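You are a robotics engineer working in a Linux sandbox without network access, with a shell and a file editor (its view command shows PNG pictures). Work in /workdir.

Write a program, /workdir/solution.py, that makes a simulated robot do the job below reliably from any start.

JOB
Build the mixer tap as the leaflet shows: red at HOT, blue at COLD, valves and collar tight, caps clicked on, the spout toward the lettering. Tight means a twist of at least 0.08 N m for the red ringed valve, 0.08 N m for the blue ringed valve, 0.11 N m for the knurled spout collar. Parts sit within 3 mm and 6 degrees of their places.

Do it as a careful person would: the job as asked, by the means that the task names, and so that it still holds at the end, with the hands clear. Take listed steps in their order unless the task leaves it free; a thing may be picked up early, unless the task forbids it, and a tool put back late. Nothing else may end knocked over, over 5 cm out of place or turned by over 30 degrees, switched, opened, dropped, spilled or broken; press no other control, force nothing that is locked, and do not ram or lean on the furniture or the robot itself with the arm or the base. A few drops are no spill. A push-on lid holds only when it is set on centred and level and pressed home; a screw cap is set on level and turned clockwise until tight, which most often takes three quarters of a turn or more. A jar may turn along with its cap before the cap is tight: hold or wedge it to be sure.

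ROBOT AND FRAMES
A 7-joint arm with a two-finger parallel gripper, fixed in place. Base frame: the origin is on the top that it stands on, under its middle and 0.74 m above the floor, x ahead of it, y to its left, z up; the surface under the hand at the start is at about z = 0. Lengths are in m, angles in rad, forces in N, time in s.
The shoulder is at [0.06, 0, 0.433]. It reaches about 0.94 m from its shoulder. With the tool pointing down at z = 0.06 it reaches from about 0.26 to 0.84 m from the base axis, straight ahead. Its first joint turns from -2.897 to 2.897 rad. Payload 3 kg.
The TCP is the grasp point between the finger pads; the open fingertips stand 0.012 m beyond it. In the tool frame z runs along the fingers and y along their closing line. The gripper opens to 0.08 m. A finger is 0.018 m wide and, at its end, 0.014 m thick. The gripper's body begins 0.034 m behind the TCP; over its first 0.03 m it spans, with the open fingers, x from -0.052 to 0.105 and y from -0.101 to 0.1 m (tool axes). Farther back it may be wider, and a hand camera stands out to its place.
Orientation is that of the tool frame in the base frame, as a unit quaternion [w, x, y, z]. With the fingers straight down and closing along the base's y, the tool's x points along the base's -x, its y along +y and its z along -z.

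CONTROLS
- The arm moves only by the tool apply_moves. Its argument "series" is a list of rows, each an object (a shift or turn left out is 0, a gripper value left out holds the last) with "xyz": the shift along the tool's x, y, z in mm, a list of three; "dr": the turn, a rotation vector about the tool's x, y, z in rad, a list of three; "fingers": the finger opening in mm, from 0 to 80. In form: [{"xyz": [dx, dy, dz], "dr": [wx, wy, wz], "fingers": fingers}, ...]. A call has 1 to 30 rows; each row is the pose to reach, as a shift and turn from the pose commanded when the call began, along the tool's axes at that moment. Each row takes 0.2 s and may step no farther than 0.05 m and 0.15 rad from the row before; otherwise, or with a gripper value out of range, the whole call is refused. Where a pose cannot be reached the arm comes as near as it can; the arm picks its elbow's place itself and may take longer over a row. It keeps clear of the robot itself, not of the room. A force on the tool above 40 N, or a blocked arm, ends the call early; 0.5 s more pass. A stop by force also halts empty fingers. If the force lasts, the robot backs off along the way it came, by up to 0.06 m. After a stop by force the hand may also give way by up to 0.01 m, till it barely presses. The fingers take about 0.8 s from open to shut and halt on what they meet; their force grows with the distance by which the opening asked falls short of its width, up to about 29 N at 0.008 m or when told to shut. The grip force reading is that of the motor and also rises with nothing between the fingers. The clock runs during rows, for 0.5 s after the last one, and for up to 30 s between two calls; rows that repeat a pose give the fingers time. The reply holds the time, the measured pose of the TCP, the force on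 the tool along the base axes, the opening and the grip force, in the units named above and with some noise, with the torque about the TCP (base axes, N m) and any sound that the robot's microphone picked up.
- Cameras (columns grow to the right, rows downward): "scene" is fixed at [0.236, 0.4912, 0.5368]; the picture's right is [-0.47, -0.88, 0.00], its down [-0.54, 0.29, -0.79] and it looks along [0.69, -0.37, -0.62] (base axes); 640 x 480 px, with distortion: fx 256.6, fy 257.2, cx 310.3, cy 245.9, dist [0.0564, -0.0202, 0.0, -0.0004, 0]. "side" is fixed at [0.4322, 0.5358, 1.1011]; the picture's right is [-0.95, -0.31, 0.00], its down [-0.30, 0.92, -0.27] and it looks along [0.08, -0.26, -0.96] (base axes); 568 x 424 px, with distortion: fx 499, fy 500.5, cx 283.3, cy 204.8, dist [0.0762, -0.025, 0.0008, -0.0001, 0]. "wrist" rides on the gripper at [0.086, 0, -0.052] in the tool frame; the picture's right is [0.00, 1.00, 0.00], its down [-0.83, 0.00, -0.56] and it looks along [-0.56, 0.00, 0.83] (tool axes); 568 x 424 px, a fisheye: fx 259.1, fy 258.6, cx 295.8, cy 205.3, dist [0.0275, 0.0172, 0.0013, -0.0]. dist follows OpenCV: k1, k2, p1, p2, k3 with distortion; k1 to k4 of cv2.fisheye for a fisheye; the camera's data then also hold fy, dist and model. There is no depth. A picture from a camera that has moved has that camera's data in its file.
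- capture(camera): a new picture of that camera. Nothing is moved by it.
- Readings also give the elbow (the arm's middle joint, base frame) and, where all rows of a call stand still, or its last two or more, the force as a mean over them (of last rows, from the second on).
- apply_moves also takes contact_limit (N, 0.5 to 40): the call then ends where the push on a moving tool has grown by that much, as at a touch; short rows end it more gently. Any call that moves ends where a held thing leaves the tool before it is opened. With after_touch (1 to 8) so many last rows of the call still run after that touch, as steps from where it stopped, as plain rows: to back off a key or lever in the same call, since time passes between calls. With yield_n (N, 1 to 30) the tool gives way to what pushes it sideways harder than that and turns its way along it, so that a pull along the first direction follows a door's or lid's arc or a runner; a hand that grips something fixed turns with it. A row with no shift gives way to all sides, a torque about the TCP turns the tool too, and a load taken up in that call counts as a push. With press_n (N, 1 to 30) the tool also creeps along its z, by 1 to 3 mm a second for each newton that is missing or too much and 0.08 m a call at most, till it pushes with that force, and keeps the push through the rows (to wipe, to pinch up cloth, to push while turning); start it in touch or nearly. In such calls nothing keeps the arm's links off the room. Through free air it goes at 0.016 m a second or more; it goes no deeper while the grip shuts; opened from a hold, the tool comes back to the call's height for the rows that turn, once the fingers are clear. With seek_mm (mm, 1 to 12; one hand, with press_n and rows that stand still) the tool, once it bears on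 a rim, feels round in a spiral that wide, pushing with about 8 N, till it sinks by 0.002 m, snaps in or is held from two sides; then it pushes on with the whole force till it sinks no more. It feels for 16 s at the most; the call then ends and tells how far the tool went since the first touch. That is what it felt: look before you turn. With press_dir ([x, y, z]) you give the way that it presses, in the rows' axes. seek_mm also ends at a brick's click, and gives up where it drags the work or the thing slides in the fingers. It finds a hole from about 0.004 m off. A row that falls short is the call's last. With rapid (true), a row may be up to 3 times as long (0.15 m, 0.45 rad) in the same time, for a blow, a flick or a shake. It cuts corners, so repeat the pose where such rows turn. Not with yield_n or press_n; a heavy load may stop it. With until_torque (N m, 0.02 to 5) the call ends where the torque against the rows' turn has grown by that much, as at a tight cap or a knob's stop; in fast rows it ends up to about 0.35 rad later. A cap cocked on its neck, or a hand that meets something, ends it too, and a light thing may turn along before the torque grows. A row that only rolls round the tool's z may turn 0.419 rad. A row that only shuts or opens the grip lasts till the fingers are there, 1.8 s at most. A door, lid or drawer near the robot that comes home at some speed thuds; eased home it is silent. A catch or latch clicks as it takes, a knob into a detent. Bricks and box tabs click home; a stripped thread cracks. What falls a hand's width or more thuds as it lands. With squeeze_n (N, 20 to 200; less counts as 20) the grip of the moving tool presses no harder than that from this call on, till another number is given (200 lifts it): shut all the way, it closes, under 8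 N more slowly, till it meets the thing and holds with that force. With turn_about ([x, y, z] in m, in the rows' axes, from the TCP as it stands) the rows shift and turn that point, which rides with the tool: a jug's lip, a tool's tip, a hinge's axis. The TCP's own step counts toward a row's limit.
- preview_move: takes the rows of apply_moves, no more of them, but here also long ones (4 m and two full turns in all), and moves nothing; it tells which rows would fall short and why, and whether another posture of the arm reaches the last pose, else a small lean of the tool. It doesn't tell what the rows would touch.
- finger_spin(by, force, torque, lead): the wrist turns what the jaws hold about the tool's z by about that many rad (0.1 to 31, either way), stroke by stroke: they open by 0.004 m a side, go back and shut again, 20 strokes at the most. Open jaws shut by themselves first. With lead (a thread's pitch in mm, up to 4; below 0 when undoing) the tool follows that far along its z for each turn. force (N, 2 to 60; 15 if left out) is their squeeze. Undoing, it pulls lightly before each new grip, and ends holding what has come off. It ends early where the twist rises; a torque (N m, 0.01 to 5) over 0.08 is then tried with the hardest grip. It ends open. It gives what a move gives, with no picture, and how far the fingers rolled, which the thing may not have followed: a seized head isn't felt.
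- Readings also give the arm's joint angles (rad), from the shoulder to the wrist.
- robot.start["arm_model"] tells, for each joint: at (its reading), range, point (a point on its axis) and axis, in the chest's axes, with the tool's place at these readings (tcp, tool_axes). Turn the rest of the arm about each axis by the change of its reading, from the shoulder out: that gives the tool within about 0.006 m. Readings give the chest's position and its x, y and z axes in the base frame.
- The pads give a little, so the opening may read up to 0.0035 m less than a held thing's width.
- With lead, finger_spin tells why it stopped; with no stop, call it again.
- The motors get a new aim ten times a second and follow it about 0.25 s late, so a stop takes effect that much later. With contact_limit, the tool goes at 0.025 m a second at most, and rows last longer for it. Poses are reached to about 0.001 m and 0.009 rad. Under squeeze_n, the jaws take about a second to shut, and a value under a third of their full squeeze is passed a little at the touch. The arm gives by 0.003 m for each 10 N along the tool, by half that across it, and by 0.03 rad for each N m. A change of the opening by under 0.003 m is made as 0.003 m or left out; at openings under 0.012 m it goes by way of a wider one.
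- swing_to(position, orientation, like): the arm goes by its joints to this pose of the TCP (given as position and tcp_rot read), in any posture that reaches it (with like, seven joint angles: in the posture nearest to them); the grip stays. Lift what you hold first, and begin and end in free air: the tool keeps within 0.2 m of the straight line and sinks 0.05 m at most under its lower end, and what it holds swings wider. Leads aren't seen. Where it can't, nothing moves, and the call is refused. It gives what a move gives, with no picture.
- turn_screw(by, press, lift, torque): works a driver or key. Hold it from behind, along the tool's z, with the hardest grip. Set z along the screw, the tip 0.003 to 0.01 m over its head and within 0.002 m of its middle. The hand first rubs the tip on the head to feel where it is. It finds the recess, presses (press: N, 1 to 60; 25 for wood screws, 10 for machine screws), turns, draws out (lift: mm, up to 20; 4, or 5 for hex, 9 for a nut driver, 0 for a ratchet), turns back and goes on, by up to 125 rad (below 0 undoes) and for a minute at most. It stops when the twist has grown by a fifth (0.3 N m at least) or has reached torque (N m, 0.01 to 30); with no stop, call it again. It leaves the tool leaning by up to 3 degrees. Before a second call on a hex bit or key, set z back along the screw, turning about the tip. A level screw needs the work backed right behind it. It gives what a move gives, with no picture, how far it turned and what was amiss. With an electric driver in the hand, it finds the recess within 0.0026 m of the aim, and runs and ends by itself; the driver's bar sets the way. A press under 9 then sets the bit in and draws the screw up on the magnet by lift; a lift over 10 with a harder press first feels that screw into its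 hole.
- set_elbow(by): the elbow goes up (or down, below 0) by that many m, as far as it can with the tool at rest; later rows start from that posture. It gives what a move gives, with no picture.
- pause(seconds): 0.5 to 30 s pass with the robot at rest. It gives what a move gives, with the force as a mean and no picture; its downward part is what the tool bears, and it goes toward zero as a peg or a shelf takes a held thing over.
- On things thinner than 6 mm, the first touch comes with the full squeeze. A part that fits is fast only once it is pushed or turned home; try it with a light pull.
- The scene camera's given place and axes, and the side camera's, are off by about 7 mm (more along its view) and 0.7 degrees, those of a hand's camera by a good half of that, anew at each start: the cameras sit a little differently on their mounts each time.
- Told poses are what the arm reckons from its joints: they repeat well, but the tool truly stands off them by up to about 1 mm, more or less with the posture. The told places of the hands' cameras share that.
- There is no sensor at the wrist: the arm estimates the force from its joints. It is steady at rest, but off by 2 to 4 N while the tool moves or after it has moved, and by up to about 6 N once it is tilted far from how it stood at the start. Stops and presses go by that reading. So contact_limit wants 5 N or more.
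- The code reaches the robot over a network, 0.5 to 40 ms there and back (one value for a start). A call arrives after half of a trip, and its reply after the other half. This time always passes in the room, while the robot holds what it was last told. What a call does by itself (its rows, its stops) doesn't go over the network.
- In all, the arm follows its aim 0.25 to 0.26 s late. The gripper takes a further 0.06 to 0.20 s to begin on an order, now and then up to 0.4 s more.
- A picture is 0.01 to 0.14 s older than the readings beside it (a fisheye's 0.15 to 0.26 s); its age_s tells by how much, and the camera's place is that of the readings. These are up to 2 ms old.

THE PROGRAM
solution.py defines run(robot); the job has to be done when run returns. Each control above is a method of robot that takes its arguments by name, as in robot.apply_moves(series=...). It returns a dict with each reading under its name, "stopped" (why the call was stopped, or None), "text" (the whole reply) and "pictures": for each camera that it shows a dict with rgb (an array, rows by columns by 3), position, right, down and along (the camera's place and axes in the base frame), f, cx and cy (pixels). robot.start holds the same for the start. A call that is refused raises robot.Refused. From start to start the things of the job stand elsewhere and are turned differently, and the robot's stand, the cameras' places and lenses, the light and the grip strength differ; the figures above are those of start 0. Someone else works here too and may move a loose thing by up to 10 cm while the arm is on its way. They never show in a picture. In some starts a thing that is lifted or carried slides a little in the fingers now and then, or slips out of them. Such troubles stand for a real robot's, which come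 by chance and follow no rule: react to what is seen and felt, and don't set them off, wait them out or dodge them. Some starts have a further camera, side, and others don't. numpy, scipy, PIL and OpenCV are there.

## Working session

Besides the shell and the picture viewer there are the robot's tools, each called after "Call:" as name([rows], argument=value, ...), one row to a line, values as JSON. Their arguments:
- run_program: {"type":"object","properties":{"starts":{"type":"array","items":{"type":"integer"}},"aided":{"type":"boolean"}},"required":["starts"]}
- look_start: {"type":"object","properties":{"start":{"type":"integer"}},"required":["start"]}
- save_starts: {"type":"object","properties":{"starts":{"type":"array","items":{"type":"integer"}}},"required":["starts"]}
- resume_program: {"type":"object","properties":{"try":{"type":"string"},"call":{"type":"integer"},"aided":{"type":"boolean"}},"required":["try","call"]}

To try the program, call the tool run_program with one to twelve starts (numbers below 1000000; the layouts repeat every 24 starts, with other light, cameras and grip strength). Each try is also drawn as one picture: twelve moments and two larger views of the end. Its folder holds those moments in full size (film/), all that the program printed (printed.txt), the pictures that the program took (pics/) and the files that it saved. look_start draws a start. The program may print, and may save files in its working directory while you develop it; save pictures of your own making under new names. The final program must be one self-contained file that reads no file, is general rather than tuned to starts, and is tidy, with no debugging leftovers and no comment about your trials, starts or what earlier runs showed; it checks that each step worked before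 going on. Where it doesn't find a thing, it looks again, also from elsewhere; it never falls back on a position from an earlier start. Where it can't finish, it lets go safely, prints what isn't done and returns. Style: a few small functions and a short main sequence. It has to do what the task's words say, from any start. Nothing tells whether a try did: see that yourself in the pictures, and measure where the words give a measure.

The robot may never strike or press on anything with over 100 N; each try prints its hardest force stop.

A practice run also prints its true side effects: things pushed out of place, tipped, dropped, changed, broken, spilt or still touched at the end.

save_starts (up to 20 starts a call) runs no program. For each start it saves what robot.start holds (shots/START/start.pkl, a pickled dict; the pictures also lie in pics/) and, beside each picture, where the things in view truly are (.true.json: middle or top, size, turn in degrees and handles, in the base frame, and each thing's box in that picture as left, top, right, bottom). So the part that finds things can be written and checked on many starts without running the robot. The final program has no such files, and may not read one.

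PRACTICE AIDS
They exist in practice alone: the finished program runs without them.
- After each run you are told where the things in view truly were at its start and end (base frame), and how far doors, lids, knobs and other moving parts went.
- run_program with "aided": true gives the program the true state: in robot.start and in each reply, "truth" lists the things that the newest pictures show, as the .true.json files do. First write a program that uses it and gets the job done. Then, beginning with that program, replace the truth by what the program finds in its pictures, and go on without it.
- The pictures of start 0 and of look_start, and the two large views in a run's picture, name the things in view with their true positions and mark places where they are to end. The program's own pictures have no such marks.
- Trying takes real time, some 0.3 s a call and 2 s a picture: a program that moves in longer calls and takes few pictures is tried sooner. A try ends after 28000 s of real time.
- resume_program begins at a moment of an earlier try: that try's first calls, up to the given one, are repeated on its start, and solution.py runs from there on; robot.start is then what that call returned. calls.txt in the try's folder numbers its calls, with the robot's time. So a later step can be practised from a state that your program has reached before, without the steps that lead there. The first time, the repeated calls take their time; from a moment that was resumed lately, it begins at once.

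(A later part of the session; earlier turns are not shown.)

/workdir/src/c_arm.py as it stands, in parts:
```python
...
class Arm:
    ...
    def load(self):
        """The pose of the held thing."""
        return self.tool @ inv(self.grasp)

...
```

Call:
run_program(starts=[130,131,132,133,134,135,136,137,139,140,141,186], aided=true)

```text
start 130: the program ran to its end; ended at 1368 s after 713 calls; force stops 0; side effects: none; picture: runs/051_start130/film.png
truly, at the start (base frame, m): valve shroud middle [0.241, 0.072, 0.012], turned 129.0 degrees; cross handle middle [0.359, 0.125, 0.009], turned -63.0 degrees; valve shroud middle [0.833, 0.002, 0.012], turned 47.0 degrees; cross handle middle [0.646, -0.019, 0.009], turned -143.0 degrees; spout bush middle [0.503, -0.015, 0.02], turned 148.0 degrees; swan neck spout middle [0.816, 0.255, 0.106], turned 90.0 degrees; red ringed valve middle [0.615, 0.307, 0.011], turned 55.0 degrees; red handle cap middle [0.29, 0.213, 0.007], turned 149.0 degrees; blue ringed valve middle [0.63, 0.255, 0.051], turned 0.0 degrees; blue handle cap middle [0.851, 0.147, 0.007], turned -161.0 degrees; knurled spout collar middle [0.857, 0.2, 0.014], turned -7.0 degrees
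truly, at the end (base frame, m): valve shroud middle [0.511, 0.12, 0.086], turned 129.0 degrees; cross handle middle [0.51, 0.12, 0.107], turned -91.0 degrees; valve shroud middle [0.69, 0.12, 0.086], turned 122.0 degrees; cross handle middle [0.69, 0.12, 0.107], turned 178.0 degrees; spout bush middle [0.6, 0.12, 0.07], turned 178.0 degrees; swan neck spout middle [0.918, -0.072, 0.012], turned -105.0 degrees; red ringed valve middle [0.51, 0.12, 0.089], turned -16.0 degrees; red handle cap middle [0.51, 0.12, 0.123], turned 148.0 degrees; blue ringed valve middle [0.69, 0.12, 0.089], turned -15.0 degrees; blue handle cap middle [0.69, 0.12, 0.123], turned 154.0 degrees; knurled spout collar middle [0.6, 0.12, 0.082], turned -86.0 degrees
Trying again: the spout lies where it cannot be gripped
Trying again: the spout lies where it cannot be gripped
Trying again: the spout lies where it cannot be gripped
Stopped: the spout lies where it cannot be gripped. Not done: spout | cpu 133

start 131: the program ran to its end; ended at 910 s after 495 calls; force stops 0; side effects: none; picture: runs/051_start131/film.png
truly, at the start (base frame, m): valve shroud middle [0.16, 0.534, 0.012], turned 166.0 degrees; cross handle middle [0.343, 0.631, 0.009], turned 57.0 degrees; valve shroud middle [0.162, 0.376, 0.012], turned -138.0 degrees; cross handle middle [0.186, 0.102, 0.009], turned 134.0 degrees; spout bush middle [0.276, 0.749, 0.02], turned 54.0 degrees; swan neck spout middle [0.455, 0.084, 0.106], turned 0.0 degrees; red ringed valve middle [0.507, 0.331, 0.011], turned -150.0 degrees; red handle cap middle [0.303, 0.531, 0.007], turned 13.0 degrees; blue ringed valve middle [0.501, 0.292, 0.011], turned -159.0 degrees; blue handle cap middle [0.3, 0.069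, 0.007], turned -29.0 degrees; knurled spout collar middle [0.245, -0.033, 0.014], turned 137.0 degrees
truly, at the end (base frame, m): valve shroud middle [0.321, 0.39, 0.086], turned 121.0 degrees; cross handle middle [0.32, 0.391, 0.107], turned 0.0 degrees; valve shroud middle [0.32, 0.211, 0.086], turned -163.0 degrees; cross handle middle [0.32, 0.21, 0.107], turned 180.0 degrees; spout bush middle [0.32, 0.3, 0.071], turned 108.0 degrees; swan neck spout middle [0.26, 0.3, 0.163], turned -90.0 degrees; red ringed valve middle [0.32, 0.39, 0.089], turned 0.0 degrees; red handle cap middle [0.32, 0.39, 0.123], turned 14.0 degrees; blue ringed valve middle [0.32, 0.21, 0.089], turned 165.0 degrees; blue handle cap middle [0.32, 0.21, 0.123], turned 1.0 degrees; knurled spout collar middle [0.32, 0.3, 0.082], turned -148.0 degrees
Trying again: the shroud is not where it was
The tap is built. | cpu 71

start 132: the program ran to its end; ended at 2356 s after 2155 calls; force stops 0; side effects: none; picture: runs/051_start132/film.png
truly, at the start (base frame, m): valve shroud middle [0.25, 0.021, 0.012], turned -132.0 degrees; cross handle middle [0.236, -0.064, 0.009], turned -167.0 degrees; valve shroud middle [0.704, 0.296, 0.012], turned 167.0 degrees; cross handle middle [0.621, 0.036, 0.009], turned -92.0 degrees; spout bush middle [0.248, 0.274, 0.02], turned 164.0 degrees; swan neck spout middle [0.566, 0.305, 0.106], turned 90.0 degrees; red ringed valve middle [0.355, 0.262, 0.011], turned 112.0 degrees; red handle cap middle [0.15, 0.232, 0.007], turned -156.0 degrees; blue ringed valve middle [0.394, 0.261, 0.035], turned 99.0 degrees; blue handle cap middle [0.63, 0.127, 0.007], turned -35.0 degrees; knurled spout collar middle [0.748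, 0.091, 0.014], turned -140.0 degrees; leaflet middle [0.277, 0.51, 0.133], turned 1.0 degrees
truly, at the end (base frame, m): valve shroud middle [0.25, 0.021, 0.012], turned -132.0 degrees; cross handle middle [0.236, -0.064, 0.009], turned -167.0 degrees; valve shroud middle [0.704, 0.296, 0.012], turned 167.0 degrees; cross handle middle [0.621, 0.036, 0.009], turned -92.0 degrees; spout bush middle [0.248, 0.274, 0.02], turned 164.0 degrees; swan neck spout middle [0.566, 0.305, 0.106], turned 90.0 degrees; red ringed valve middle [0.26, 0.17, 0.089], turned -15.0 degrees; red handle cap middle [0.15, 0.232, 0.007], turned -156.0 degrees; blue ringed valve middle [0.44, 0.17, 0.089], turned 45.0 degrees; blue handle cap middle [0.63, 0.127, 0.007], turned -35.0 degrees; knurled spout collar middle [0.748, 0.091, 0.014], turned -140.0 degrees; leaflet middle [0.277, 0.51, 0.133], turned 1.0 degrees
Trying again: the shroud is nowhere to be seen
Trying again: the shroud is nowhere to be seen
Trying again: the shroud is nowhere to be seen
Stopped: the shroud is nowhere to be seen. Not done: shroud at COLD, shroud at HOT, handle at HOT, handle at COLD, red cap at HOT, blue cap at COLD, bush, collar, spout | cpu 123

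start 133: the program ran to its end; ended at 885 s after 464 calls; force stops 0; side effects: none; picture: runs/051_start133/film.png
truly, at the start (base frame, m): valve shroud middle [0.424, 0.313, 0.012], turned -42.0 degrees; cross handle middle [0.712, 0.217, 0.009], turned 8.0 degrees; valve shroud middle [0.361, 0.14, 0.012], turned 141.0 degrees; cross handle middle [0.261, 0.073, 0.009], turned -9.0 degrees; spout bush middle [0.628, 0.293, 0.02], turned 74.0 degrees; swan neck spout middle [0.452, -0.192, 0.106], turned -45.0 degrees; red ringed valve middle [0.657, -0.083, 0.011], turned -149.0 degrees; red handle cap middle [0.698, 0.042, 0.007], turned -179.0 degrees; blue ringed valve middle [0.602, -0.122, 0.011], turned 111.0 degrees; blue handle cap middle [0.38, -0.154, 0.007], turned -165.0 degrees; knurled spout collar middle [0.278, -0.139, 0.014], turned 61.0 degrees; leaflet middle [0.776, -0.149, 0.133], turned -132.0 degrees
truly, at the end (base frame, m): valve shroud middle [0.573, 0.12, 0.086], turned -42.0 degrees; cross handle middle [0.572, 0.12, 0.107], turned 46.0 degrees; valve shroud middle [0.445, -0.007, 0.086], turned 111.0 degrees; cross handle middle [0.446, -0.007, 0.107], turned -47.0 degrees; spout bush middle [0.509, 0.056, 0.07], turned 90.0 degrees; swan neck spout middle [0.467, 0.099, 0.163], turned -135.0 degrees; red ringed valve middle [0.573, 0.12, 0.089], turned -30.0 degrees; red handle cap middle [0.573, 0.12, 0.123], turned -149.0 degrees; blue ringed valve middle [0.445, -0.007, 0.089], turned -91.0 degrees; blue handle cap middle [0.445, -0.007, 0.123], turned -135.0 degrees; knurled spout collar middle [0.509, 0.057, 0.082], turned 93.0 degrees
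The tap is built. | cpu 75

start 134: the program ran to its end; ended at 1022 s after 541 calls; force stops 0; side effects: none; picture: runs/051_start134/film.png
truly, at the start (base frame, m): valve shroud middle [0.323, 0.242, 0.012], turned 112.0 degrees; cross handle middle [0.084, 0.324, 0.009], turned 13.0 degrees; valve shroud middle [0.44, 0.314, 0.012], turned -21.0 degrees; cross handle middle [0.537, 0.676, 0.009], turned -151.0 degrees; spout bush middle [0.411, 0.375, 0.02], turned -160.0 degrees; swan neck spout middle [0.397, 0.687, 0.106], turned 135.0 degrees; red ringed valve middle [0.246, 0.468, 0.011], turned 129.0 degrees; red handle cap middle [0.254, 0.222, 0.007], turned 161.0 degrees; blue ringed valve middle [0.285, 0.639, 0.011], turned 128.0 degrees; blue handle cap middle [0.474, 0.622, 0.007], turned 160.0 degrees; knurled spout collar middle [0.649, 0.497, 0.014], turned -38.0 degrees
truly, at the end (base frame, m): valve shroud middle [0.276, 0.375, 0.086], turned 111.0 degrees; cross handle middle [0.276, 0.375, 0.107], turned -46.0 degrees; valve shroud middle [0.404, 0.502, 0.086], turned -21.0 degrees; cross handle middle [0.403, 0.502, 0.107], turned -136.0 degrees; spout bush middle [0.339, 0.439, 0.071], turned -107.0 degrees; swan neck spout middle [0.382, 0.395, 0.162], turned 44.0 degrees; red ringed valve middle [0.276, 0.375, 0.089], turned -48.0 degrees; red handle cap middle [0.276, 0.375, 0.123], turned 172.0 degrees; blue ringed valve middle [0.403, 0.502, 0.089], turned -148.0 degrees; blue handle cap middle [0.403, 0.502, 0.123], turned -156.0 degrees; knurled spout collar middle [0.34, 0.438, 0.082], turned -8.0 degrees
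Trying again: the red valve slipped out of the fingers
The tap is built. | cpu 97

start 135: the program ran to its end; ended at 767 s after 412 calls; force stops 0; side effects: none; picture: runs/051_start135/film.png
truly, at the start (base frame, m): valve shroud middle [0.748, 0.239, 0.012], turned -135.0 degrees; cross handle middle [0.487, 0.427, 0.009], turned -123.0 degrees; valve shroud middle [0.252, 0.224, 0.012], turned 168.0 degrees; cross handle middle [0.346, 0.324, 0.009], turned 153.0 degrees; spout bush middle [0.748, 0.315, 0.02], turned -79.0 degrees; swan neck spout middle [0.487, -0.015, 0.106], turned -45.0 degrees; red ringed valve middle [0.679, 0.116, 0.011], turned -37.0 degrees; red handle cap middle [0.811, 0.361, 0.007], turned 22.0 degrees; blue ringed valve middle [0.619, 0.117, 0.051], turned -135.0 degrees; blue handle cap middle [0.349, 0.092, 0.007], turned 36.0 degrees; knurled spout collar middle [0.349, 0.021, 0.014], turned -140.0 degrees; leaflet middle [0.878, 0.113, 0.133], turned -133.0 degrees
truly, at the end (base frame, m): valve shroud middle [0.609, 0.297, 0.086], turned -106.0 degrees; cross handle middle [0.608, 0.297, 0.107], turned -128.0 degrees; valve shroud middle [0.481, 0.17, 0.086], turned 138.0 degrees; cross handle middle [0.481, 0.17, 0.107], turned 134.0 degrees; spout bush middle [0.748, 0.315, 0.02], turned -79.0 degrees; swan neck spout middle [0.487, -0.015, 0.106], turned -45.0 degrees; red ringed valve middle [0.608, 0.297, 0.089], turned 15.0 degrees; red handle cap middle [0.782, 0.45, 0.007], turned 16.0 degrees; blue ringed valve middle [0.481, 0.17, 0.089], turned -150.0 degrees; blue handle cap middle [0.481, 0.17, 0.123], turned 51.0 degrees; knurled spout collar middle [0.349, 0.021, 0.014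], turned -140.0 degrees; leaflet middle [0.878, 0.113, 0.133], turned -133.0 degrees
Trying again: there is no room to grip the red cap
Trying again: there is no room to grip the red cap
Trying again: there is no room to grip the red cap
Stopped: there is no room to grip the red cap. Not done: red cap at HOT, bush, collar, spout | cpu 129

start 136: the program ran to its end; ended at 854 s after 450 calls; force stops 1, the hardest at 40 N; side effects: none; picture: runs/051_start136/film.png
truly, at the start (base frame, m): valve shroud middle [0.223, 0.404, 0.012], turned -21.0 degrees; cross handle middle [0.179, 0.239, 0.009], turned 44.0 degrees; valve shroud middle [0.667, 0.052, 0.012], turned 69.0 degrees; cross handle middle [0.451, 0.113, 0.009], turned 42.0 degrees; spout bush middle [0.313, 0.173, 0.02], turned -40.0 degrees; swan neck spout middle [0.666, 0.405, 0.106], turned 90.0 degrees; red ringed valve middle [0.409, 0.45, 0.011], turned -106.0 degrees; red handle cap middle [0.234, 0.346, 0.007], turned -77.0 degrees; blue ringed valve middle [0.501, 0.486, 0.011], turned -52.0 degrees; blue handle cap middle [0.691, 0.34, 0.007], turned -37.0 degrees; knurled spout collar middle [0.843, 0.251, 0.014], turned 88.0 degrees; leaflet middle [0.275, 0.602, 0.133], turned 3.0 degrees
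truly, at the end (base frame, m): valve shroud middle [0.36, 0.27, 0.086], turned -20.0 degrees; cross handle middle [0.36, 0.27, 0.107], turned 1.0 degrees; valve shroud middle [0.54, 0.27, 0.086], turned 98.0 degrees; cross handle middle [0.54, 0.27, 0.107], turned 91.0 degrees; spout bush middle [0.45, 0.271, 0.071], turned -58.0 degrees; swan neck spout middle [0.449, 0.209, 0.163], turned 0.0 degrees; red ringed valve middle [0.36, 0.27, 0.089], turned 15.0 degrees; red handle cap middle [0.36, 0.27, 0.123], turned -77.0 degrees; blue ringed valve middle [0.54, 0.27, 0.089], turned -120.0 degrees; blue handle cap middle [0.54, 0.27, 0.123], turned -7.0 degrees; knurled spout collar middle [0.45, 0.27, 0.082], turned 43.0 degrees
The tap is built. | cpu 69

start 137: the program ran to its end; ended at 865 s after 469 calls; force stops 0; side effects: none; picture: runs/051_start137/film.png
truly, at the start (base frame, m): valve shroud middle [0.254, 0.256, 0.012], turned 134.0 degrees; cross handle middle [0.36, 0.143, 0.009], turned 103.0 degrees; valve shroud middle [0.582, 0.126, 0.012], turned 143.0 degrees; cross handle middle [0.501, 0.156, 0.009], turned -72.0 degrees; spout bush middle [0.123, 0.39, 0.02], turned -53.0 degrees; swan neck spout middle [0.716, 0.455, 0.106], turned 90.0 degrees; red ringed valve middle [0.46, 0.455, 0.051], turned 0.0 degrees; red handle cap middle [0.21, 0.4, 0.007], turned -170.0 degrees; blue ringed valve middle [0.536, 0.552, 0.011], turned -176.0 degrees; blue handle cap middle [0.736, 0.299, 0.007], turned 54.0 degrees; knurled spout collar middle [0.815, 0.148, 0.014], turned -175.0 degrees; leaflet middle [0.295, 0.626, 0.133], turned 11.0 degrees
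truly, at the end (base frame, m): valve shroud middle [0.411, 0.32, 0.086], turned 128.0 degrees; cross handle middle [0.41, 0.32, 0.107], turned 91.0 degrees; valve shroud middle [0.591, 0.32, 0.086], turned 173.0 degrees; cross handle middle [0.59, 0.32, 0.107], turned -90.0 degrees; spout bush middle [0.5, 0.321, 0.07], turned -90.0 degrees; swan neck spout middle [0.5, 0.259, 0.162], turned 0.0 degrees; red ringed valve middle [0.41, 0.32, 0.089], turned 47.0 degrees; red handle cap middle [0.41, 0.32, 0.123], turned 145.0 degrees; blue ringed valve middle [0.59, 0.32, 0.089], turned -180.0 degrees; blue handle cap middle [0.59, 0.32, 0.123], turned 99.0 degrees; knurled spout collar middle [0.5, 0.32, 0.082], turned -100.0 degrees
The tap is built. | cpu 62

start 139: the program ran to its end; ended at 916 s after 496 calls; force stops 0; side effects: none; picture: runs/051_start139/film.png
truly, at the start (base frame, m): valve shroud middle [0.43, 0.733, 0.012], turned -120.0 degrees; cross handle middle [0.242, 0.672, 0.009], turned -32.0 degrees; valve shroud middle [0.185, 0.388, 0.012], turned 127.0 degrees; cross handle middle [0.227, 0.078, 0.009], turned -3.0 degrees; spout bush middle [0.171, 0.536, 0.02], turned -33.0 degrees; swan neck spout middle [0.455, 0.184, 0.106], turned 0.0 degrees; red ringed valve middle [0.406, 0.4, 0.011], turned 3.0 degrees; red handle cap middle [0.397, 0.673, 0.007], turned -137.0 degrees; blue ringed valve middle [0.503, 0.31, 0.011], turned 162.0 degrees; blue handle cap middle [0.285, 0.156, 0.007], turned 8.0 degrees; knurled spout collar middle [0.363, -0.048, 0.014], turned 107.0 degrees; leaflet middle [0.623, 0.601, 0.133], turned -76.0 degrees
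truly, at the end (base frame, m): valve shroud middle [0.321, 0.49, 0.086], turned 105.0 degrees; cross handle middle [0.32, 0.49, 0.107], turned 1.0 degrees; valve shroud middle [0.32, 0.31, 0.086], turned 111.0 degrees; cross handle middle [0.32, 0.31, 0.107], turned 0.0 degrees; spout bush middle [0.321, 0.4, 0.071], turned -60.0 degrees; swan neck spout middle [0.259, 0.4, 0.162], turned -90.0 degrees; red ringed valve middle [0.32, 0.49, 0.089], turned -23.0 degrees; red handle cap middle [0.32, 0.49, 0.123], turned -167.0 degrees; blue ringed valve middle [0.32, 0.31, 0.089], turned -164.0 degrees; blue handle cap middle [0.32, 0.31, 0.123], turned 23.0 degrees; knurled spout collar middle [0.32, 0.4, 0.082], turned 152.0 degrees
Trying again: the red valve slipped out of the fingers
The tap is built. | cpu 74

start 140: the program ran to its end; ended at 971 s after 531 calls; force stops 0; side effects: none; picture: runs/051_start140/film.png
truly, at the start (base frame, m): valve shroud middle [0.15, 0.422, 0.012], turned -51.0 degrees; cross handle middle [0.25, 0.144, 0.009], turned 133.0 degrees; valve shroud middle [0.671, 0.15, 0.012], turned -162.0 degrees; cross handle middle [0.447, 0.074, 0.009], turned 72.0 degrees; spout bush middle [0.351, 0.223, 0.02], turned -114.0 degrees; swan neck spout middle [0.616, 0.455, 0.106], turned 90.0 degrees; red ringed valve middle [0.36, 0.404, 0.011], turned 87.0 degrees; red handle cap middle [0.057, 0.35, 0.007], turned 85.0 degrees; blue ringed valve middle [0.426, 0.414, 0.011], turned -92.0 degrees; blue handle cap middle [0.652, 0.308, 0.007], turned -159.0 degrees; knurled spout collar middle [0.74, 0.291, 0.014], turned 98.0 degrees; leaflet middle [0.385, 0.614, 0.133], turned -6.0 degrees
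truly, at the end (base frame, m): valve shroud middle [0.31, 0.321, 0.086], turned -48.0 degrees; cross handle middle [0.31, 0.32, 0.107], turned -178.0 degrees; valve shroud middle [0.491, 0.32, 0.086], turned 173.0 degrees; cross handle middle [0.49, 0.32, 0.107], turned 90.0 degrees; spout bush middle [0.4, 0.32, 0.07], turned -127.0 degrees; swan neck spout middle [0.401, 0.26, 0.163], turned 0.0 degrees; red ringed valve middle [0.31, 0.32, 0.089], turned -15.0 degrees; red handle cap middle [0.31, 0.32, 0.123], turned 11.0 degrees; blue ringed valve middle [0.49, 0.32, 0.089], turned -105.0 degrees; blue handle cap middle [0.49, 0.32, 0.123], turned -177.0 degrees; knurled spout collar middle [0.4, 0.32, 0.082], turned 53.0 degrees; leaflet middle [0.385, 0.614, 0.133], turned -6.0 degrees
Trying again: the shroud slipped out of the fingers
The tap is built. | cpu 87

start 141: the program ran to its end; ended at 854 s after 479 calls; force stops 1, the hardest at 40 N; side effects: spout bush is still touched; picture: runs/051_start141/film.png
truly, at the start (base frame, m): valve shroud middle [0.831, 0.299, 0.012], turned 106.0 degrees; cross handle middle [0.616, 0.377, 0.009], turned 33.0 degrees; valve shroud middle [0.522, 0.345, 0.012], turned 44.0 degrees; cross handle middle [0.373, -0.151, 0.009], turned -28.0 degrees; spout bush middle [0.786, 0.254, 0.02], turned 79.0 degrees; swan neck spout middle [0.522, -0.05, 0.106], turned -45.0 degrees; red ringed valve middle [0.74, 0.103, 0.011], turned 134.0 degrees; red handle cap middle [0.758, 0.199, 0.007], turned 108.0 degrees; blue ringed valve middle [0.609, 0.107, 0.011], turned 135.0 degrees; blue handle cap middle [0.445, 0.035, 0.007], turned -12.0 degrees; knurled spout collar middle [0.246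, 0.215, 0.014], turned 144.0 degrees
truly, at the end (base frame, m): valve shroud middle [0.644, 0.262, 0.086], turned 92.0 degrees; cross handle middle [0.644, 0.262, 0.107], turned 47.0 degrees; valve shroud middle [0.517, 0.135, 0.086], turned 30.0 degrees; cross handle middle [0.516, 0.135, 0.107], turned -44.0 degrees; spout bush middle [0.58, 0.198, 0.07], turned 110.0 degrees; swan neck spout middle [0.522, -0.05, 0.106], turned -45.0 degrees; red ringed valve middle [0.643, 0.262, 0.089], turned 4.0 degrees; red handle cap middle [0.643, 0.262, 0.123], turned 138.0 degrees; blue ringed valve middle [0.516, 0.134, 0.089], turned -91.0 degrees; blue handle cap middle [0.516, 0.134, 0.123], turned 3.0 degrees; knurled spout collar middle [0.246, 0.215, 0.014], turned 144.0 degrees; leaflet middle [0.867, 0.025, 0.133], turned -133.0 degrees
Trying again: there is no free way for the hand
Trying again: there is no free way for the hand
Trying again: there is no free way for the hand
Stopped: there is no free way for the hand. Not done: bush, collar, spout | cpu 92

start 186: the program ran to its end; ended at 889 s after 471 calls; force stops 0; side effects: none; picture: runs/051_start186/film.png
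truly, at the start (base frame, m): valve shroud middle [0.22, 0.729, 0.012], turned 143.0 degrees; cross handle middle [0.083, 0.789, 0.009], turned -78.0 degrees; valve shroud middle [0.34, 0.067, 0.012], turned 123.0 degrees; cross handle middle [0.129, 0.516, 0.009], turned -53.0 degrees; spout bush middle [0.42, 0.662, 0.02], turned 166.0 degrees; swan neck spout middle [0.455, 0.284, 0.106], turned 0.0 degrees; red ringed valve middle [0.404, 0.51, 0.011], turned 179.0 degrees; red handle cap middle [0.373, 0.751, 0.007], turned -94.0 degrees; blue ringed valve middle [0.418, 0.474, 0.026], turned -71.0 degrees; blue handle cap middle [0.407, 0.259, 0.007], turned -113.0 degrees; knurled spout collar middle [0.286, 0.218, 0.014], turned 30.0 degrees
truly, at the end (base frame, m): valve shroud middle [0.32, 0.59, 0.086], turned 159.0 degrees; cross handle middle [0.32, 0.59, 0.107], turned -89.0 degrees; valve shroud middle [0.32, 0.41, 0.086], turned 168.0 degrees; cross handle middle [0.32, 0.41, 0.107], turned -90.0 degrees; spout bush middle [0.32, 0.5, 0.07], turned -163.0 degrees; swan neck spout middle [0.26, 0.501, 0.163], turned -91.0 degrees; red ringed valve middle [0.32, 0.59, 0.089], turned -15.0 degrees; red handle cap middle [0.32, 0.59, 0.123], turned -64.0 degrees; blue ringed valve middle [0.32, 0.41, 0.089], turned 77.0 degrees; blue handle cap middle [0.32, 0.41, 0.123], turned -83.0 degrees; knurled spout collar middle [0.32, 0.5, 0.082], turned 60.0 degrees
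The tap is built. | cpu 74
```

```bash
cd /workdir; python3 tmp/dig.py 051 | cut -c1-700; grep -h "DBG spin" runs/051*/log.txt | awk '{print $(NF-6),$(NF-5),$(NF-4),$(NF-3),$(NF-2),$(NF-1),$NF}' | tail -12
```

```text
## 051_start130 
 >blue valve at COLD 74: [14]miss -0.6,-0.2,10.5 t33; [16]miss -0.7,-0.6,10.1 t33; [16]seek [-1.8 -0.5 -1.4] ; 
 >red valve at HOT 229: [29]miss -0.5,0.1,5.9 t64; [31]miss -0.7,-0.2,6.9 t64; [31]seek [ 0.5 1. -0.8] ; 
 >handle at HOT 507: [48]event call 254 525.5 None held thing left the tool [360. 125. 75.]; [48]! handle slipped out of the fingers; 
 >collar 773: [90]found collar 0.01 [861. 102. 16.] 0; [90]event call 448 823.0 thud [784. 156. 217.]; [100]event call 486 899.7 None held thing left the tool [733. -86. 80.]; [100]! collar slipped out of the fingers; 
 >collar 903: [113]found collar 0.0 [658. 193. 21.] 1; 
 >spout 1219: [129]event call 640 1244.2 None held thing left the tool [804. 256. 261.]; [129]! spout slipped out of the fingers; 
 >spout 1247: [131]spouts [np.float64(0.29), np.float64(0.5), np.float64(0.58)]; [133]! spout lies where it cannot be gripped; 
 >spout 1274: [135]! spout lies where it cannot be gripped; 
 >spout 1290: [137]! spout lies where it cannot be gripped; 
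 >spout 1305: [139]! spout lies where it cannot be gripped; 
 >spout 1321: [141]! spout lies where it cannot be gripped; 
 >spout 1337: [143]! spout lies where it cannot be gripped; 
 >spout 1353: [145]Stopped: the spout lies where it cannot be gripped. Not done: spout; [145]end [('spout', 91, -105.0, -3)];
## 051_start131 
 >shroud at COLD 432: [40]refit 0.0; [40]! shroud is not where it was; 
 >shroud at COLD 446: [41]found shroud 0.02 [161. 373. 16.] 0; 
 >bush 650: [76]miss 0.1,0.1,28.7 t10; [78]miss 0.2,-0.0,29.7 t9; [78]seek [-1. 0.1 -0.2] ; 
 >spout 839: [92]miss -0.2,-0.5,31.1 t1; [93]hand 0.8 [11.8 0.5 -3. ] [-0.2 3.6 -0. ]; [94]miss 0.5,-0.4,10.0 t5; [96]end [('spout', 4, -90.0, 57)];
## 051_start132 
 >shroud at HOT 388: [31]travel short 0 [ 142.07 -148.71 116.88] [ 2.85 0.5 -1.82 2.95 1.2 0.57 -0.86]; [31]unwind [ 2.85 0.5 -1.82 2.95 1.2 0.57 -0.86]; [31]unwind [ 2.86 0.5 -1.82 2.95 1.21 0.57 -0.46]; [31]! arm cannot rise from where it is; 
 >shroud at COLD 413: [31]unwind [ 2.86 0.5 -1.82 2.95 1.2 0.57 -0.85]; [31]unwind [ 2.86 0.5 -1.82 2.95 1.21 0.56 -0.46]; [31]unwind [ 2.86 0.5 -1.82 2.95 1.2 0.56 -0.85]; [31]! arm cannot rise from where it is; 
 >shroud at HOT 443: [31]unwind [ 2.85 0.5 -1.82 2.95 1.21 0.57 -0.46]; [31]unwind [ 2.86 0.5 -1.82 2.95 1.2 0.57 -0.85]; [31]unwind [ 2.86 0.5 -1.82 2.95 1.2 0.57 -0.46]; [31]! arm cannot rise from where it is; 
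 >shroud at COLD 473: [31]unwind [ 2.85 0.51 -1.82 2.95 1.2 0.57 -0.86]; [31]unwind [ 2.85 0.5 -1.82 2.95 1.2 0.58 -0.46]; [31]unwind [ 2.85 0.49 -1.82 2.95 1.2 0.56 -0.87]; [31]unwind [ 2.85 0.49 -1.82 2.95 1.2 0.57 -0.45]; [31]unwind [ 2.86 0.5 -1.83 2.95 1.19 0.57 -0.85]; [31]unwind [ 2.86 0.5 -1.82 2.95 1.2 0.57 -0.46]; [31]unwind [ 2.86 0.5 -1.82 2.95 1.19 0.56 -0.85]; [31]unwind [ 2.86 0.5 -1.82 2.95 1.2 0.56 -0.45]; [31]unwind [ 2.86 0.49 -1.83 2.95 1.19 0.56 -0.85]; [31]unwind [ 2.86 0.5 -1.83 2.95 1.19 0.57 -0.45]; [31]unwind [ 2.86 0.5 -1.83 2.95 1.19 0.57 -0.85]; [31]unwind [ 2.85 0.5 -1.83 2.95 1.19 0.58 -0.46]; [31]unwind [ 2.86 0.5 -1.83 2.95 1.19 0.56 -0.85]; [31]unwind [ 2.86
 >shroud at HOT 850: [31]unwind [ 2.86 0.5 -1.84 2.95 1.19 0.58 -0.86]; [31]unwind [ 2.86 0.5 -1.84 2.95 1.18 0.58 -0.46]; [31]unwind [ 2.86 0.51 -1.84 2.95 1.18 0.58 -0.86]; [31]unwind [ 2.86 0.51 -1.84 2.95 1.17 0.58 -0.44]; [31]unwind [ 2.86 0.5 -1.85 2.95 1.17 0.58 -0.85]; [31]unwind [ 2.85 0.51 -1.83 2.95 1.19 0.59 -0.46]; [31]unwind [ 2.86 0.5 -1.84 2.95 1.17 0.58 -0.85]; [31]unwind [ 2.86 0.51 -1.84 2.95 1.18 0.59 -0.45]; [31]unwind [ 2.86 0.51 -1.85 2.95 1.18 0.58 -0.86]; [31]unwind [ 2.86 0.5 -1.84 2.95 1.17 0.58 -0.45]; [31]unwind [ 2.85 0.5 -1.84 2.95 1.17 0.58 -0.85]; [31]unwind [ 2.85 0.51 -1.84 2.95 1.18 0.59 -0.46]; [31]unwind [ 2.86 0.5 -1.84 2.95 1.16 0.58 -0.85]; [31]unwind
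 >shroud at COLD 1228: [31]unwind [ 2.86 0.51 -1.86 2.95 1.15 0.6 -0.84]; [31]unwind [ 2.86 0.51 -1.85 2.95 1.17 0.59 -0.45]; [31]unwind [ 2.86 0.5 -1.86 2.95 1.14 0.58 -0.84]; [31]unwind [ 2.86 0.5 -1.86 2.95 1.16 0.59 -0.45]; [31]unwind [ 2.86 0.5 -1.86 2.95 1.15 0.58 -0.85]; [31]unwind [ 2.86 0.5 -1.86 2.95 1.16 0.59 -0.45]; [31]unwind [ 2.86 0.5 -1.86 2.95 1.15 0.59 -0.84]; [31]unwind [ 2.86 0.52 -1.86 2.95 1.17 0.6 -0.46]; [31]unwind [ 2.86 0.51 -1.86 2.95 1.15 0.59 -0.84]; [31]unwind [ 2.85 0.51 -1.86 2.95 1.16 0.6 -0.45]; [31]unwind [ 2.85 0.51 -1.86 2.95 1.15 0.59 -0.85]; [31]unwind [ 2.86 0.51 -1.85 2.95 1.16 0.59 -0.46]; [31]unwind [ 2.86 0.5 -1.86 2.95 1.15 0.59 -0.85]; [31]unwind
 >shroud at HOT 1604: [31]unwind [ 2.86 0.51 -1.87 2.95 1.14 0.6 -0.84]; [31]unwind [ 2.86 0.51 -1.87 2.95 1.14 0.6 -0.44]; [31]unwind [ 2.86 0.51 -1.87 2.95 1.14 0.6 -0.85]; [31]unwind [ 2.85 0.51 -1.87 2.95 1.13 0.6 -0.44]; [31]unwind [ 2.86 0.5 -1.87 2.95 1.14 0.59 -0.85]; [31]unwind [ 2.86 0.52 -1.87 2.95 1.14 0.61 -0.44]; [31]unwind [ 2.86 0.51 -1.87 2.95 1.14 0.6 -0.85]; [31]unwind [ 2.86 0.51 -1.87 2.95 1.14 0.6 -0.44]; [31]unwind [ 2.86 0.51 -1.87 2.95 1.13 0.61 -0.84]; [31]unwind [ 2.85 0.52 -1.86 2.95 1.14 0.61 -0.45]; [31]unwind [ 2.86 0.51 -1.87 2.95 1.14 0.6 -0.85]; [31]unwind [ 2.86 0.51 -1.87 2.95 1.14 0.6 -0.45]; [31]unwind [ 2.85 0.51 -1.87 2.95 1.13 0.61 -0.85]; [31]unwind 
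 >shroud at COLD 1980: [31]unwind [ 2.86 0.51 -1.88 2.95 1.12 0.61 -0.84]; [31]unwind [ 2.85 0.51 -1.88 2.95 1.12 0.61 -0.44]; [31]unwind [ 2.86 0.51 -1.88 2.95 1.12 0.6 -0.84]; [31]unwind [ 2.86 0.52 -1.88 2.95 1.12 0.62 -0.44]; [31]unwind [ 2.85 0.52 -1.88 2.95 1.12 0.62 -0.84]; [31]unwind [ 2.85 0.52 -1.87 2.95 1.13 0.62 -0.44]; [31]unwind [ 2.86 0.51 -1.88 2.95 1.12 0.61 -0.84]; [31]unwind [ 2.86 0.51 -1.88 2.95 1.12 0.61 -0.44]; [31]unwind [ 2.86 0.51 -1.88 2.95 1.12 0.61 -0.84]; [31]unwind [ 2.86 0.51 -1.88 2.95 1.12 0.61 -0.44]; [31]unwind [ 2.86 0.51 -1.89 2.95 1.12 0.61 -0.84]; [31]unwind [ 2.86 0.52 -1.89 2.95 1.13 0.62 -0.44]; [31]unwind [ 2.86 0.51 -1.9 2.96 1.11 0.61 -0.84]; [31
## 051_start133 
 >blue valve at COLD 207: [27]miss -0.7,0.2,6.7 t48; [29]miss -0.5,-0.3,7.2 t49; [29]seek [-1.3 0. -0.5] ; 
 >bush 648: [72]miss -0.2,-0.3,29.3 t1; [74]miss 0.3,-0.0,30.1 t1; [74]seek [-1.9 0.4 0.2] ; 
 >spout 823: [90]end [('spout', 4, -135.0, 57)];
## 051_start134 
 >red valve at HOT 70: [14]event call 51 98.5 None held thing left the tool [246. 468. 75.]; [14]! red valve slipped out of the fingers; 
 >spout 969: [104]end [('spout', 5, 44.0, 56)];
## 051_start135 
 >red cap at HOT 530: [60]refit 0.0; [61]found red cap 0.0 [740. 432. 8.] 0; [62]slide plan inf; [62]!re is no room to grip the red cap; 
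 >red cap at HOT 588: [64]slide plan inf; [64]!re is no room to grip the red cap; 
 >red cap at HOT 602: [66]slide plan inf; [66]!re is no room to grip the red cap; 
 >red cap at HOT 617: [75]slide plan inf; [75]!re is no room to grip the red cap; 
 >red cap at HOT 669: [77]slide plan inf; [77]!re is no room to grip the red cap; 
 >red cap at HOT 685: [79]slide plan inf; [79]!re is no room to grip the red cap; 
 >red cap at HOT 700: [88]slide plan inf; [88]!re is no room to grip the red cap; 
 >red cap at HOT 753: [90]slide plan inf; [90]Stopped: there is no room to grip the red cap. Not done: red cap at HOT, bush, collar, spout; [90]end [('spout', 1, -45.0, 4)];
## 051_start136 
 >handle at HOT 482: [47]event call 232 499.0 None force on the tool passed its limit at 40 N [179. 239. 21.]; 
 >spout 801: [89]end [('spout', 5, 0.0, 56)];
## 051_start137 
 >spout 760: [84]swivel -28.0 [; [87]swivel -3.1 [-; [90]end [('spout', 5, 0.0, 56)];
## 051_start139 
 >red valve at HOT 70: [17]event call 69 115.1 None held thing left the tool [117. 641. 78.]; [17]! red valve slipped out of the fingers; 
 >blue valve at COLD 118: [22]found blue valve 0.0 [128. 640. 11.] 0; 
 >spout 860: [94]hand 0.6 [ 8.4 -1.4 -0.4] [ 0.4 2.5 -0. ]; [97]end [('spout', 5, -90.0, 56)];
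## 051_start140 
 >shroud at HOT 397: [35]event call 174 419.5 thud held thing left the tool [207. 397. 152.]; [35]! shroud slipped out of the fingers; 
 >bush 707: [84]miss -0.4,0.3,29.0 t1; [86]miss -0.2,-0.3,29.0 t2; [86]seek [-0.4 -1.2 -0.1] ; 
 >spout 889: [102]swivel 2.0 [-0; [105]end [('spout', 4, 0.0, 57)];
## 051_start141 
 >shroud at HOT 409: [36]miss 0.0,-0.3,26.6 t24; 
 >handle at COLD 541: [55]event call 289 565.9 thud held thing left the tool [ 383. -142. 235.]; [55]! handle slipped out of the fingers; 
 >handle at COLD 568: [66]event call 334 640.6 thud held thing left the tool; the commanded pose is now the measured on [ 353. -132. 263.]; [66]! handle slipped out of the fingers; 
 >handle at COLD 643: [78]miss -0.7,-0.6,3.1 t1; 
 >bush 815: [98]event call 478 842.1 None force on the tool passed its limit at 40 N (the readings are from a [579. 198. 93.]; [98]! hand met something; [98]!re is no free way for the hand; [98]!re is no free way for the hand; [98]!re is no free way for the hand; [98]!re is no free way for the hand; [98]!re is no free way for the hand; [98]!re is no free way for the hand; [98]Stopped: there is no free way for the hand. Not done: bush, collar, spout; [98]end [('spout', 1, -45.0, 4)];
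## 051_start186 
 >blue valve at COLD 76: [20]hand 0.34 [-0. -0.2 0.3] [ 0.1 0.2 -0.1]; 
 >red valve at HOT 236: [23]found red valve 0.0 [403. 501. 10.] 0; 
 >spout 829: [91]end [('spout', 4, -91.0, 57)];
0.9 0.5 -0.1 2.4 0.2 0.2 0.6]
0.7 0.5 0. 2.4 -0.1 0.2 0.2]
0.5 0.6 -0.2 2.4 0.4 0.2 0.5]
0.3 0.6 0. 2.4 -0. 0.2 -0.1]
0.6 0.8 -0.2 1.8 0.3 0.5 0.5]
0.5 0.8 -0.1 1.8 0.1 0.5 0.3]
1.2 0.6 -0.1 2.4 0.3 0.2 0.5]
0.9 0.6 0.1 2.4 -0.2 0.2 -0.1]
1.2 0.8 -0. 1.8 0.1 0.6 0.8]
1.1 0.8 0.1 1.8 -0.2 0.6 0.5]
1.1 0.7 -0. 2.1 -0. 0.4 0.9]
0.9 0.7 0.2 2.1 -0.3 0.4 0.1]
```

```bash
cd /workdir && cat > tmp/cj.py <<'E'
import sys,pickle,glob,numpy as np
d=sorted(glob.glob(f'/workdir/runs/*{sys.argv[1]}'))[-1]; a,b=int(sys.argv[2]),int(sys.argv[3])
for c in pickle.load(open(d+'/calls.pkl','rb')):
    if a<=c[0]<=b and c[1]!='pause': print(c[0],c[1][:6],{k[:5]:v for k,v in c[2].items() if k in('contact_limit','press_n','by')} or '',c[3],c[4],np.round(c[5]).astype(int),round(c[6]*1000,1),(c[7] or '')[8:50],np.round(c[9],1),c[10].replace('follow<','').replace('do<',''))
E
python3 - <<'E'
import pickle
L=pickle.load(open('/workdir/runs/051_start132/log.pkl','rb')); print(L[-2]['call'],L[-2]['tag'])
E
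python3 tmp/cj.py 051_start132 150 176; echo; python3 tmp/cj.py 051_start141 468 480; echo;  python3 tmp/cj.py 051_start136 226 236; grep -n -A12 "== bush" runs/051_start141/log.txt | head -16 | cut -c1-150
```

```text
146 ['look', 'tighten', 'fit', 'build', 'run']
150 apply_ {'conta': 12} 1 [259.3 170.5  95.7] [2 0 0] 37.1  [ 1.   0.4 -0.5  3.  -0.7 -0.3 -0.3] line<settle
151 apply_ {'conta': 12} 1 [259.3 169.6  96.7] [ 2 -1  0] 37.1  [ 1.   0.4 -0.5  3.  -0.7 -0.3 -0.3] line<settle
152 finger {'by': 11} 0 [259.5 170.   94.8] [0 0 0] 35.5  [ 0.6  0.4  0.2  3.   0.3 -0.3  0.5] tighten<fit<build
153 apply_  6 [259.7 170.   94.6] [2 0 0] 35.5  [ 0.7  0.4  0.1  3.   0.1 -0.3  0. ] line<ease_wrist
154 apply_  8 [259.  169.9  92.4] [1 0 0] 35.5  [ 0.8  0.4 -0.2  3.  -0.2 -0.3 -0.7] line<tighten
155 apply_ {'conta': 12} 1 [260.  169.2  92.2] [ 1  0 -1] 35.5  [ 0.8  0.4 -0.2  3.  -0.2 -0.3 -0.7] line<settle
156 apply_ {'conta': 12} 1 [258.8 169.4  92.3] [ 2 -1  0] 35.5  [ 0.8  0.4 -0.2  3.  -0.2 -0.3 -0.7] line<settle
157 apply_ {'conta': 12} 1 [260.1 170.3  92.3] [1 0 0] 35.5  [ 0.8  0.4 -0.2  3.  -0.2 -0.3 -0.7] line<settle
158 apply_ {'conta': 12} 1 [260.1 169.6  93. ] [ 0 -1  1] 35.5  [ 0.8  0.4 -0.2  3.  -0.2 -0.3 -0.7] line<settle
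159 apply_ {'conta': 12} 1 [259.1 170.   91.8] [ 1 -1  1] 35.5  [ 0.8  0.4 -0.2  3.  -0.2 -0.3 -0.7] line<settle
160 apply_ {'conta': 12} 1 [259.1 168.8  93. ] [0 0 0] 35.5  [ 0.8  0.4 -0.2  3.  -0.2 -0.3 -0.7] line<settle
161 apply_ {'conta': 12} 1 [260.1 169.7  92.8] [1 0 1] 35.5  [ 0.8  0.4 -0.2  3.  -0.2 -0.3 -0.7] line<settle
162 apply_ {'conta': 12} 1 [260.1 170.1  91.8] [1 0 0] 35.5  [ 0.8  0.4 -0.2  3.  -0.2 -0.3 -0.7] line<settle
163 finger {'by': 11} 0 [258.9 169.7  90.2] [1 0 1] 36.7 t at the wrist rose to the torque asked fo [ 0.7  0.4  0.1  3.   0.1 -0.3 -0.1] tighten<fit<build
164 apply_  2 [259.4 169.7 136.2] [2 0 2] 36.7  [ 0.6  0.2  0.3  3.   0.8 -0.1 -0.6] line<tighten
168 apply_  24 [283.8 213.6 215.3] [ 2  0 -1] 36.7  [ 2.9  0.5 -1.8  2.9  1.2  0.6 -0.9] pass_through<travel
169 apply_  6 [284.1 213.3 215.5] [2 0 0] 36.7  [ 2.9  0.5 -1.8  2.9  1.2  0.6 -0.9] pass_through<unwind
170 set_el {'by': 0.2} 0 [284.1 213.3 215.5] [2 0 0] 36.7  [ 2.9  0.5 -1.8  2.9  1.2  0.6 -0.9] unwind<travel<view_from
171 apply_  4 [284.1 213.1 215.2] [1 0 1] 36.7  [ 2.8  0.5 -1.8  2.9  1.2  0.6 -0.5] line<unwind
172 apply_  6 [284.  213.3 216.2] [ 1 -1  1] 36.7  [ 2.9  0.5 -1.8  2.9  1.2  0.6 -0.5] pass_through<unwind
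173 set_el {'by': 0.2} 0 [284.1 213.3 216.3] [ 1 -1  1] 36.7  [ 2.9  0.5 -1.8  2.9  1.2  0.6 -0.5] unwind<travel<view_from
174 apply_  4 [284.2 213.3 216.1] [ 2 -1  0] 36.7  [ 2.9  0.5 -1.8  2.9  1.2  0.6 -0.9] line<unwind
175 apply_  6 [284.3 213.3 216.2] [ 2 -1  0] 36.7  [ 2.9  0.5 -1.8  2.9  1.2  0.6 -0.9] pass_through<unwind
176 set_el {'by': 0.2} 0 [284.3 213.3 216.2] [ 2 -1  0] 36.7  [ 2.9  0.5 -1.8  2.9  1.2  0.6 -0.9] unwind<travel<view_from

468 apply_ {'conta': 9} 2 [785.3 255.3  43.1] [-2 -1  0] 41.0  [ 0.2  1.4  0.3  0.9 -0.4  0.9 -2.4] line<grip
469 apply_  2 [785.4 255.3  43.3] [-1 -1  1] 23.8  [ 0.2  1.4  0.3  0.9 -0.4  0.9 -2.4] fingers<grip<take
470 apply_  1 [785.6 254.3  48.7] [-1  0 -1] 23.8  [ 0.2  1.4  0.3  0.9 -0.4  0.9 -2.4] line<take
471 apply_  2 [784.8 256.1 102.9] [-1  0  0] 23.8  [ 0.1  1.2  0.3  1.  -0.4  1.  -2.4] line<take
474 apply_  18 [580.  198.9 143.9] [-1  0  0] 23.8  [-0.1  0.6  0.5  2.1 -0.6  0.5 -2.7] pass_through<travel
477 apply_ {'conta': 12} 1 [579.7 198.4 126.8] [-1 -1  1] 23.8  [-0.1  0.6  0.4  2.1 -0.6  0.5 -2.6] line<settle
478 apply_ {'conta': 6} 12 [579.4 198.1  93.1] [-1 -1  0] 23.8 in row 12: the force on the tool passed it [-0.1  0.7  0.4  2.1 -0.6  0.4 -2.6] line<lower

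227 apply_  2 [186.8 256.3  78.6] [ 1 -2  3] 45.1  [ 1.   0.4  0.   2.8 -0.2  0.2  0.1] fingers<travel<approach
228 apply_  5 [178.2 239.4  71.6] [-1  0  2] 45.1  [ 1.2  0.4 -0.   2.7 -0.4  0.4  0. ] pass_through<travel
231 apply_ {'conta': 9} 2 [178.7 238.9  17.7] [ 0 -2  3] 45.1  [ 1.2  0.7 -0.1  2.7 -0.5  0.3  0.1] line<grip
232 apply_  2 [179.  238.6  20.8] [ 1 -2  1] 24.0 in row 2: the force on the tool passed its [ 1.2  0.6 -0.1  2.7 -0.5  0.3  0.1] fingers<grip<take
233 apply_  1 [178.7 238.4  24.9] [ 1 -1  2] 24.0  [ 1.2  0.6 -0.1  2.7 -0.5  0.3  0. ] line<take
234 apply_  2 [178.2 239.2  77.1] [ 1 -1  1] 24.0  [ 1.2  0.4 -0.   2.8 -0.4  0.4 -0. ] line<take
158:DBG == bush 815.0
159-[95]DBG found bush 0.8 [786. 255.  20.] 0
160-DBG plan 0.3 inf
161-[96]DBG refit bush 0.76 [-0.4  0.1  0. ]
162-DBG grip bush 23.8 25 cost 0.3 tilt 0 [ 0.2  1.4  0.3  0.9 -0.4  0.9 -2.4]
163-[97]DBG hand 0.68 [ 0.1 -0.1 -0. ] [0.1 0.2 0. ]
164-[98]DBG hand 0.66 [ 0.5 -0.3  0.2] [ 0.2  0.3 -0. ]
165-DBG aim [ 0.3 -0.2  0.2]
166-DBG event apply_moves call 478 842.1 None stopped in row 12: the force on the tool passed its limit at 40 N (the readings are from a [579. 198.  9
167-Trying again: the hand met something
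168-Trying again: there is no free way for the hand
169-Trying again: there is no free way for the hand
170-Trying again: there is no free way for the hand
```

```bash
cd /workdir && cat tmp/st.py; python3 - <<'E'
import pickle
L=pickle.load(open('/workdir/runs/051_start132/log.pkl','rb')); print([(i,l['call'],l['tag'][1]) for i,l in enumerate(L)][-4:])
E
grep -rh "preview" tmp/*.py | head -3; grep -rl preview runs/*/calls.txt | head
```

```text
from vt import *
import vt, glob, re
vt.load_src('e_see','e_eyes','f_job'); from vt import *
KIND={k.name:k for k in NAMES.values()}
def pose_of(t):
    p=np.array(t['centre'])*1000; a=np.radians(t['yaw']); k=NAMES.get(t['name'])
    if k is SPOUT: return pose([*p[:2],t['foot_top_z'][0]*1000+1],(a-np.pi/2)*UP)@pose((-56,0,0))
    if t['tilt']>30:
        u=np.radians(t['tilt']); d=np.array([np.sin(a)*np.sin(u),-np.cos(a)*np.sin(u),np.cos(u)]); return pointing(p-k.height/2*d,d,UP)
    return pose([*p[:2],t['foot_top_z'][0]*1000],a*UP)
class Run:
    def __init__(s,name):
        s.dir=sorted(glob.glob(f'/workdir/runs/*{name}'))[-1]; s.start=int(s.dir.split('start')[-1])
        s.log=pickle.load(open(s.dir+'/log.pkl','rb'))
        f=[x for x in sorted(glob.glob(s.dir+'/pics/*wrist.png'),key=lambda x:int(x.split('/')[-1].split('_')[0])) if not x.split('/')[-1].startswith('000')]
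        s.files=f[-len(s.log):] if len(f)>=len(s.log) else f+[None]*(len(s.log)-len(f))
    def pic(s,k):
        st=s.log[k]['state']; return Picture(vis.load(s.files[k]),st['mount'],st['green'],st['width'])
    def fitter(s,k):
        st=s.log[k]['state']
        start=pickle.load(open(s.dir+'/start.pkl','rb')) if glob.glob(s.dir+'/start.pkl') else pickle.load(open(f'/workdir/shots/{s.start%24}/start.pkl','rb'))
        F=Fitter.__new__(Fitter); F.robot=types.SimpleNamespace(start=start); F.arm=a=Arm(F.robot); F.world=w=World()
        F.eyes=E=Eyes.__new__(Eyes); E.arm,E.world,E.mount,E.green=a,w,st['mount'],st['green']
        w.tap,w.leaflet=st['tap'],st['leaflet']; w.things=[Thing(KIND[n],p,f,sc) for n,p,f,sc in st['things']]
        a.tool,a.joints,a.width,a.grasp=st['tool'],st['joints'],st['width'],st['grasp']
        if st['held']: a.held=Thing(KIND[st['held']],a.load); a.held_width=a.width
        return F
    def truth(s,k): return {t['name']:t for t in s.log[k]['truth'] or []}
def desc(r):
    return 'inf' if not r.grasp else f"{r.cost:.1f}(w{r.grasp.width:.0f} o{r.opening:.0f} t{np.degrees(np.arccos(min(1,-r.tool[2,2]))):.0f})"
STEP={str(s):s for g in STAGES for s in g}
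[(28, 129, 'insert'), (29, 140, 'insert'), (30, 146, 'tighten'), (31, 166, 'height_of')]
runs/005_start24/calls.txt
```

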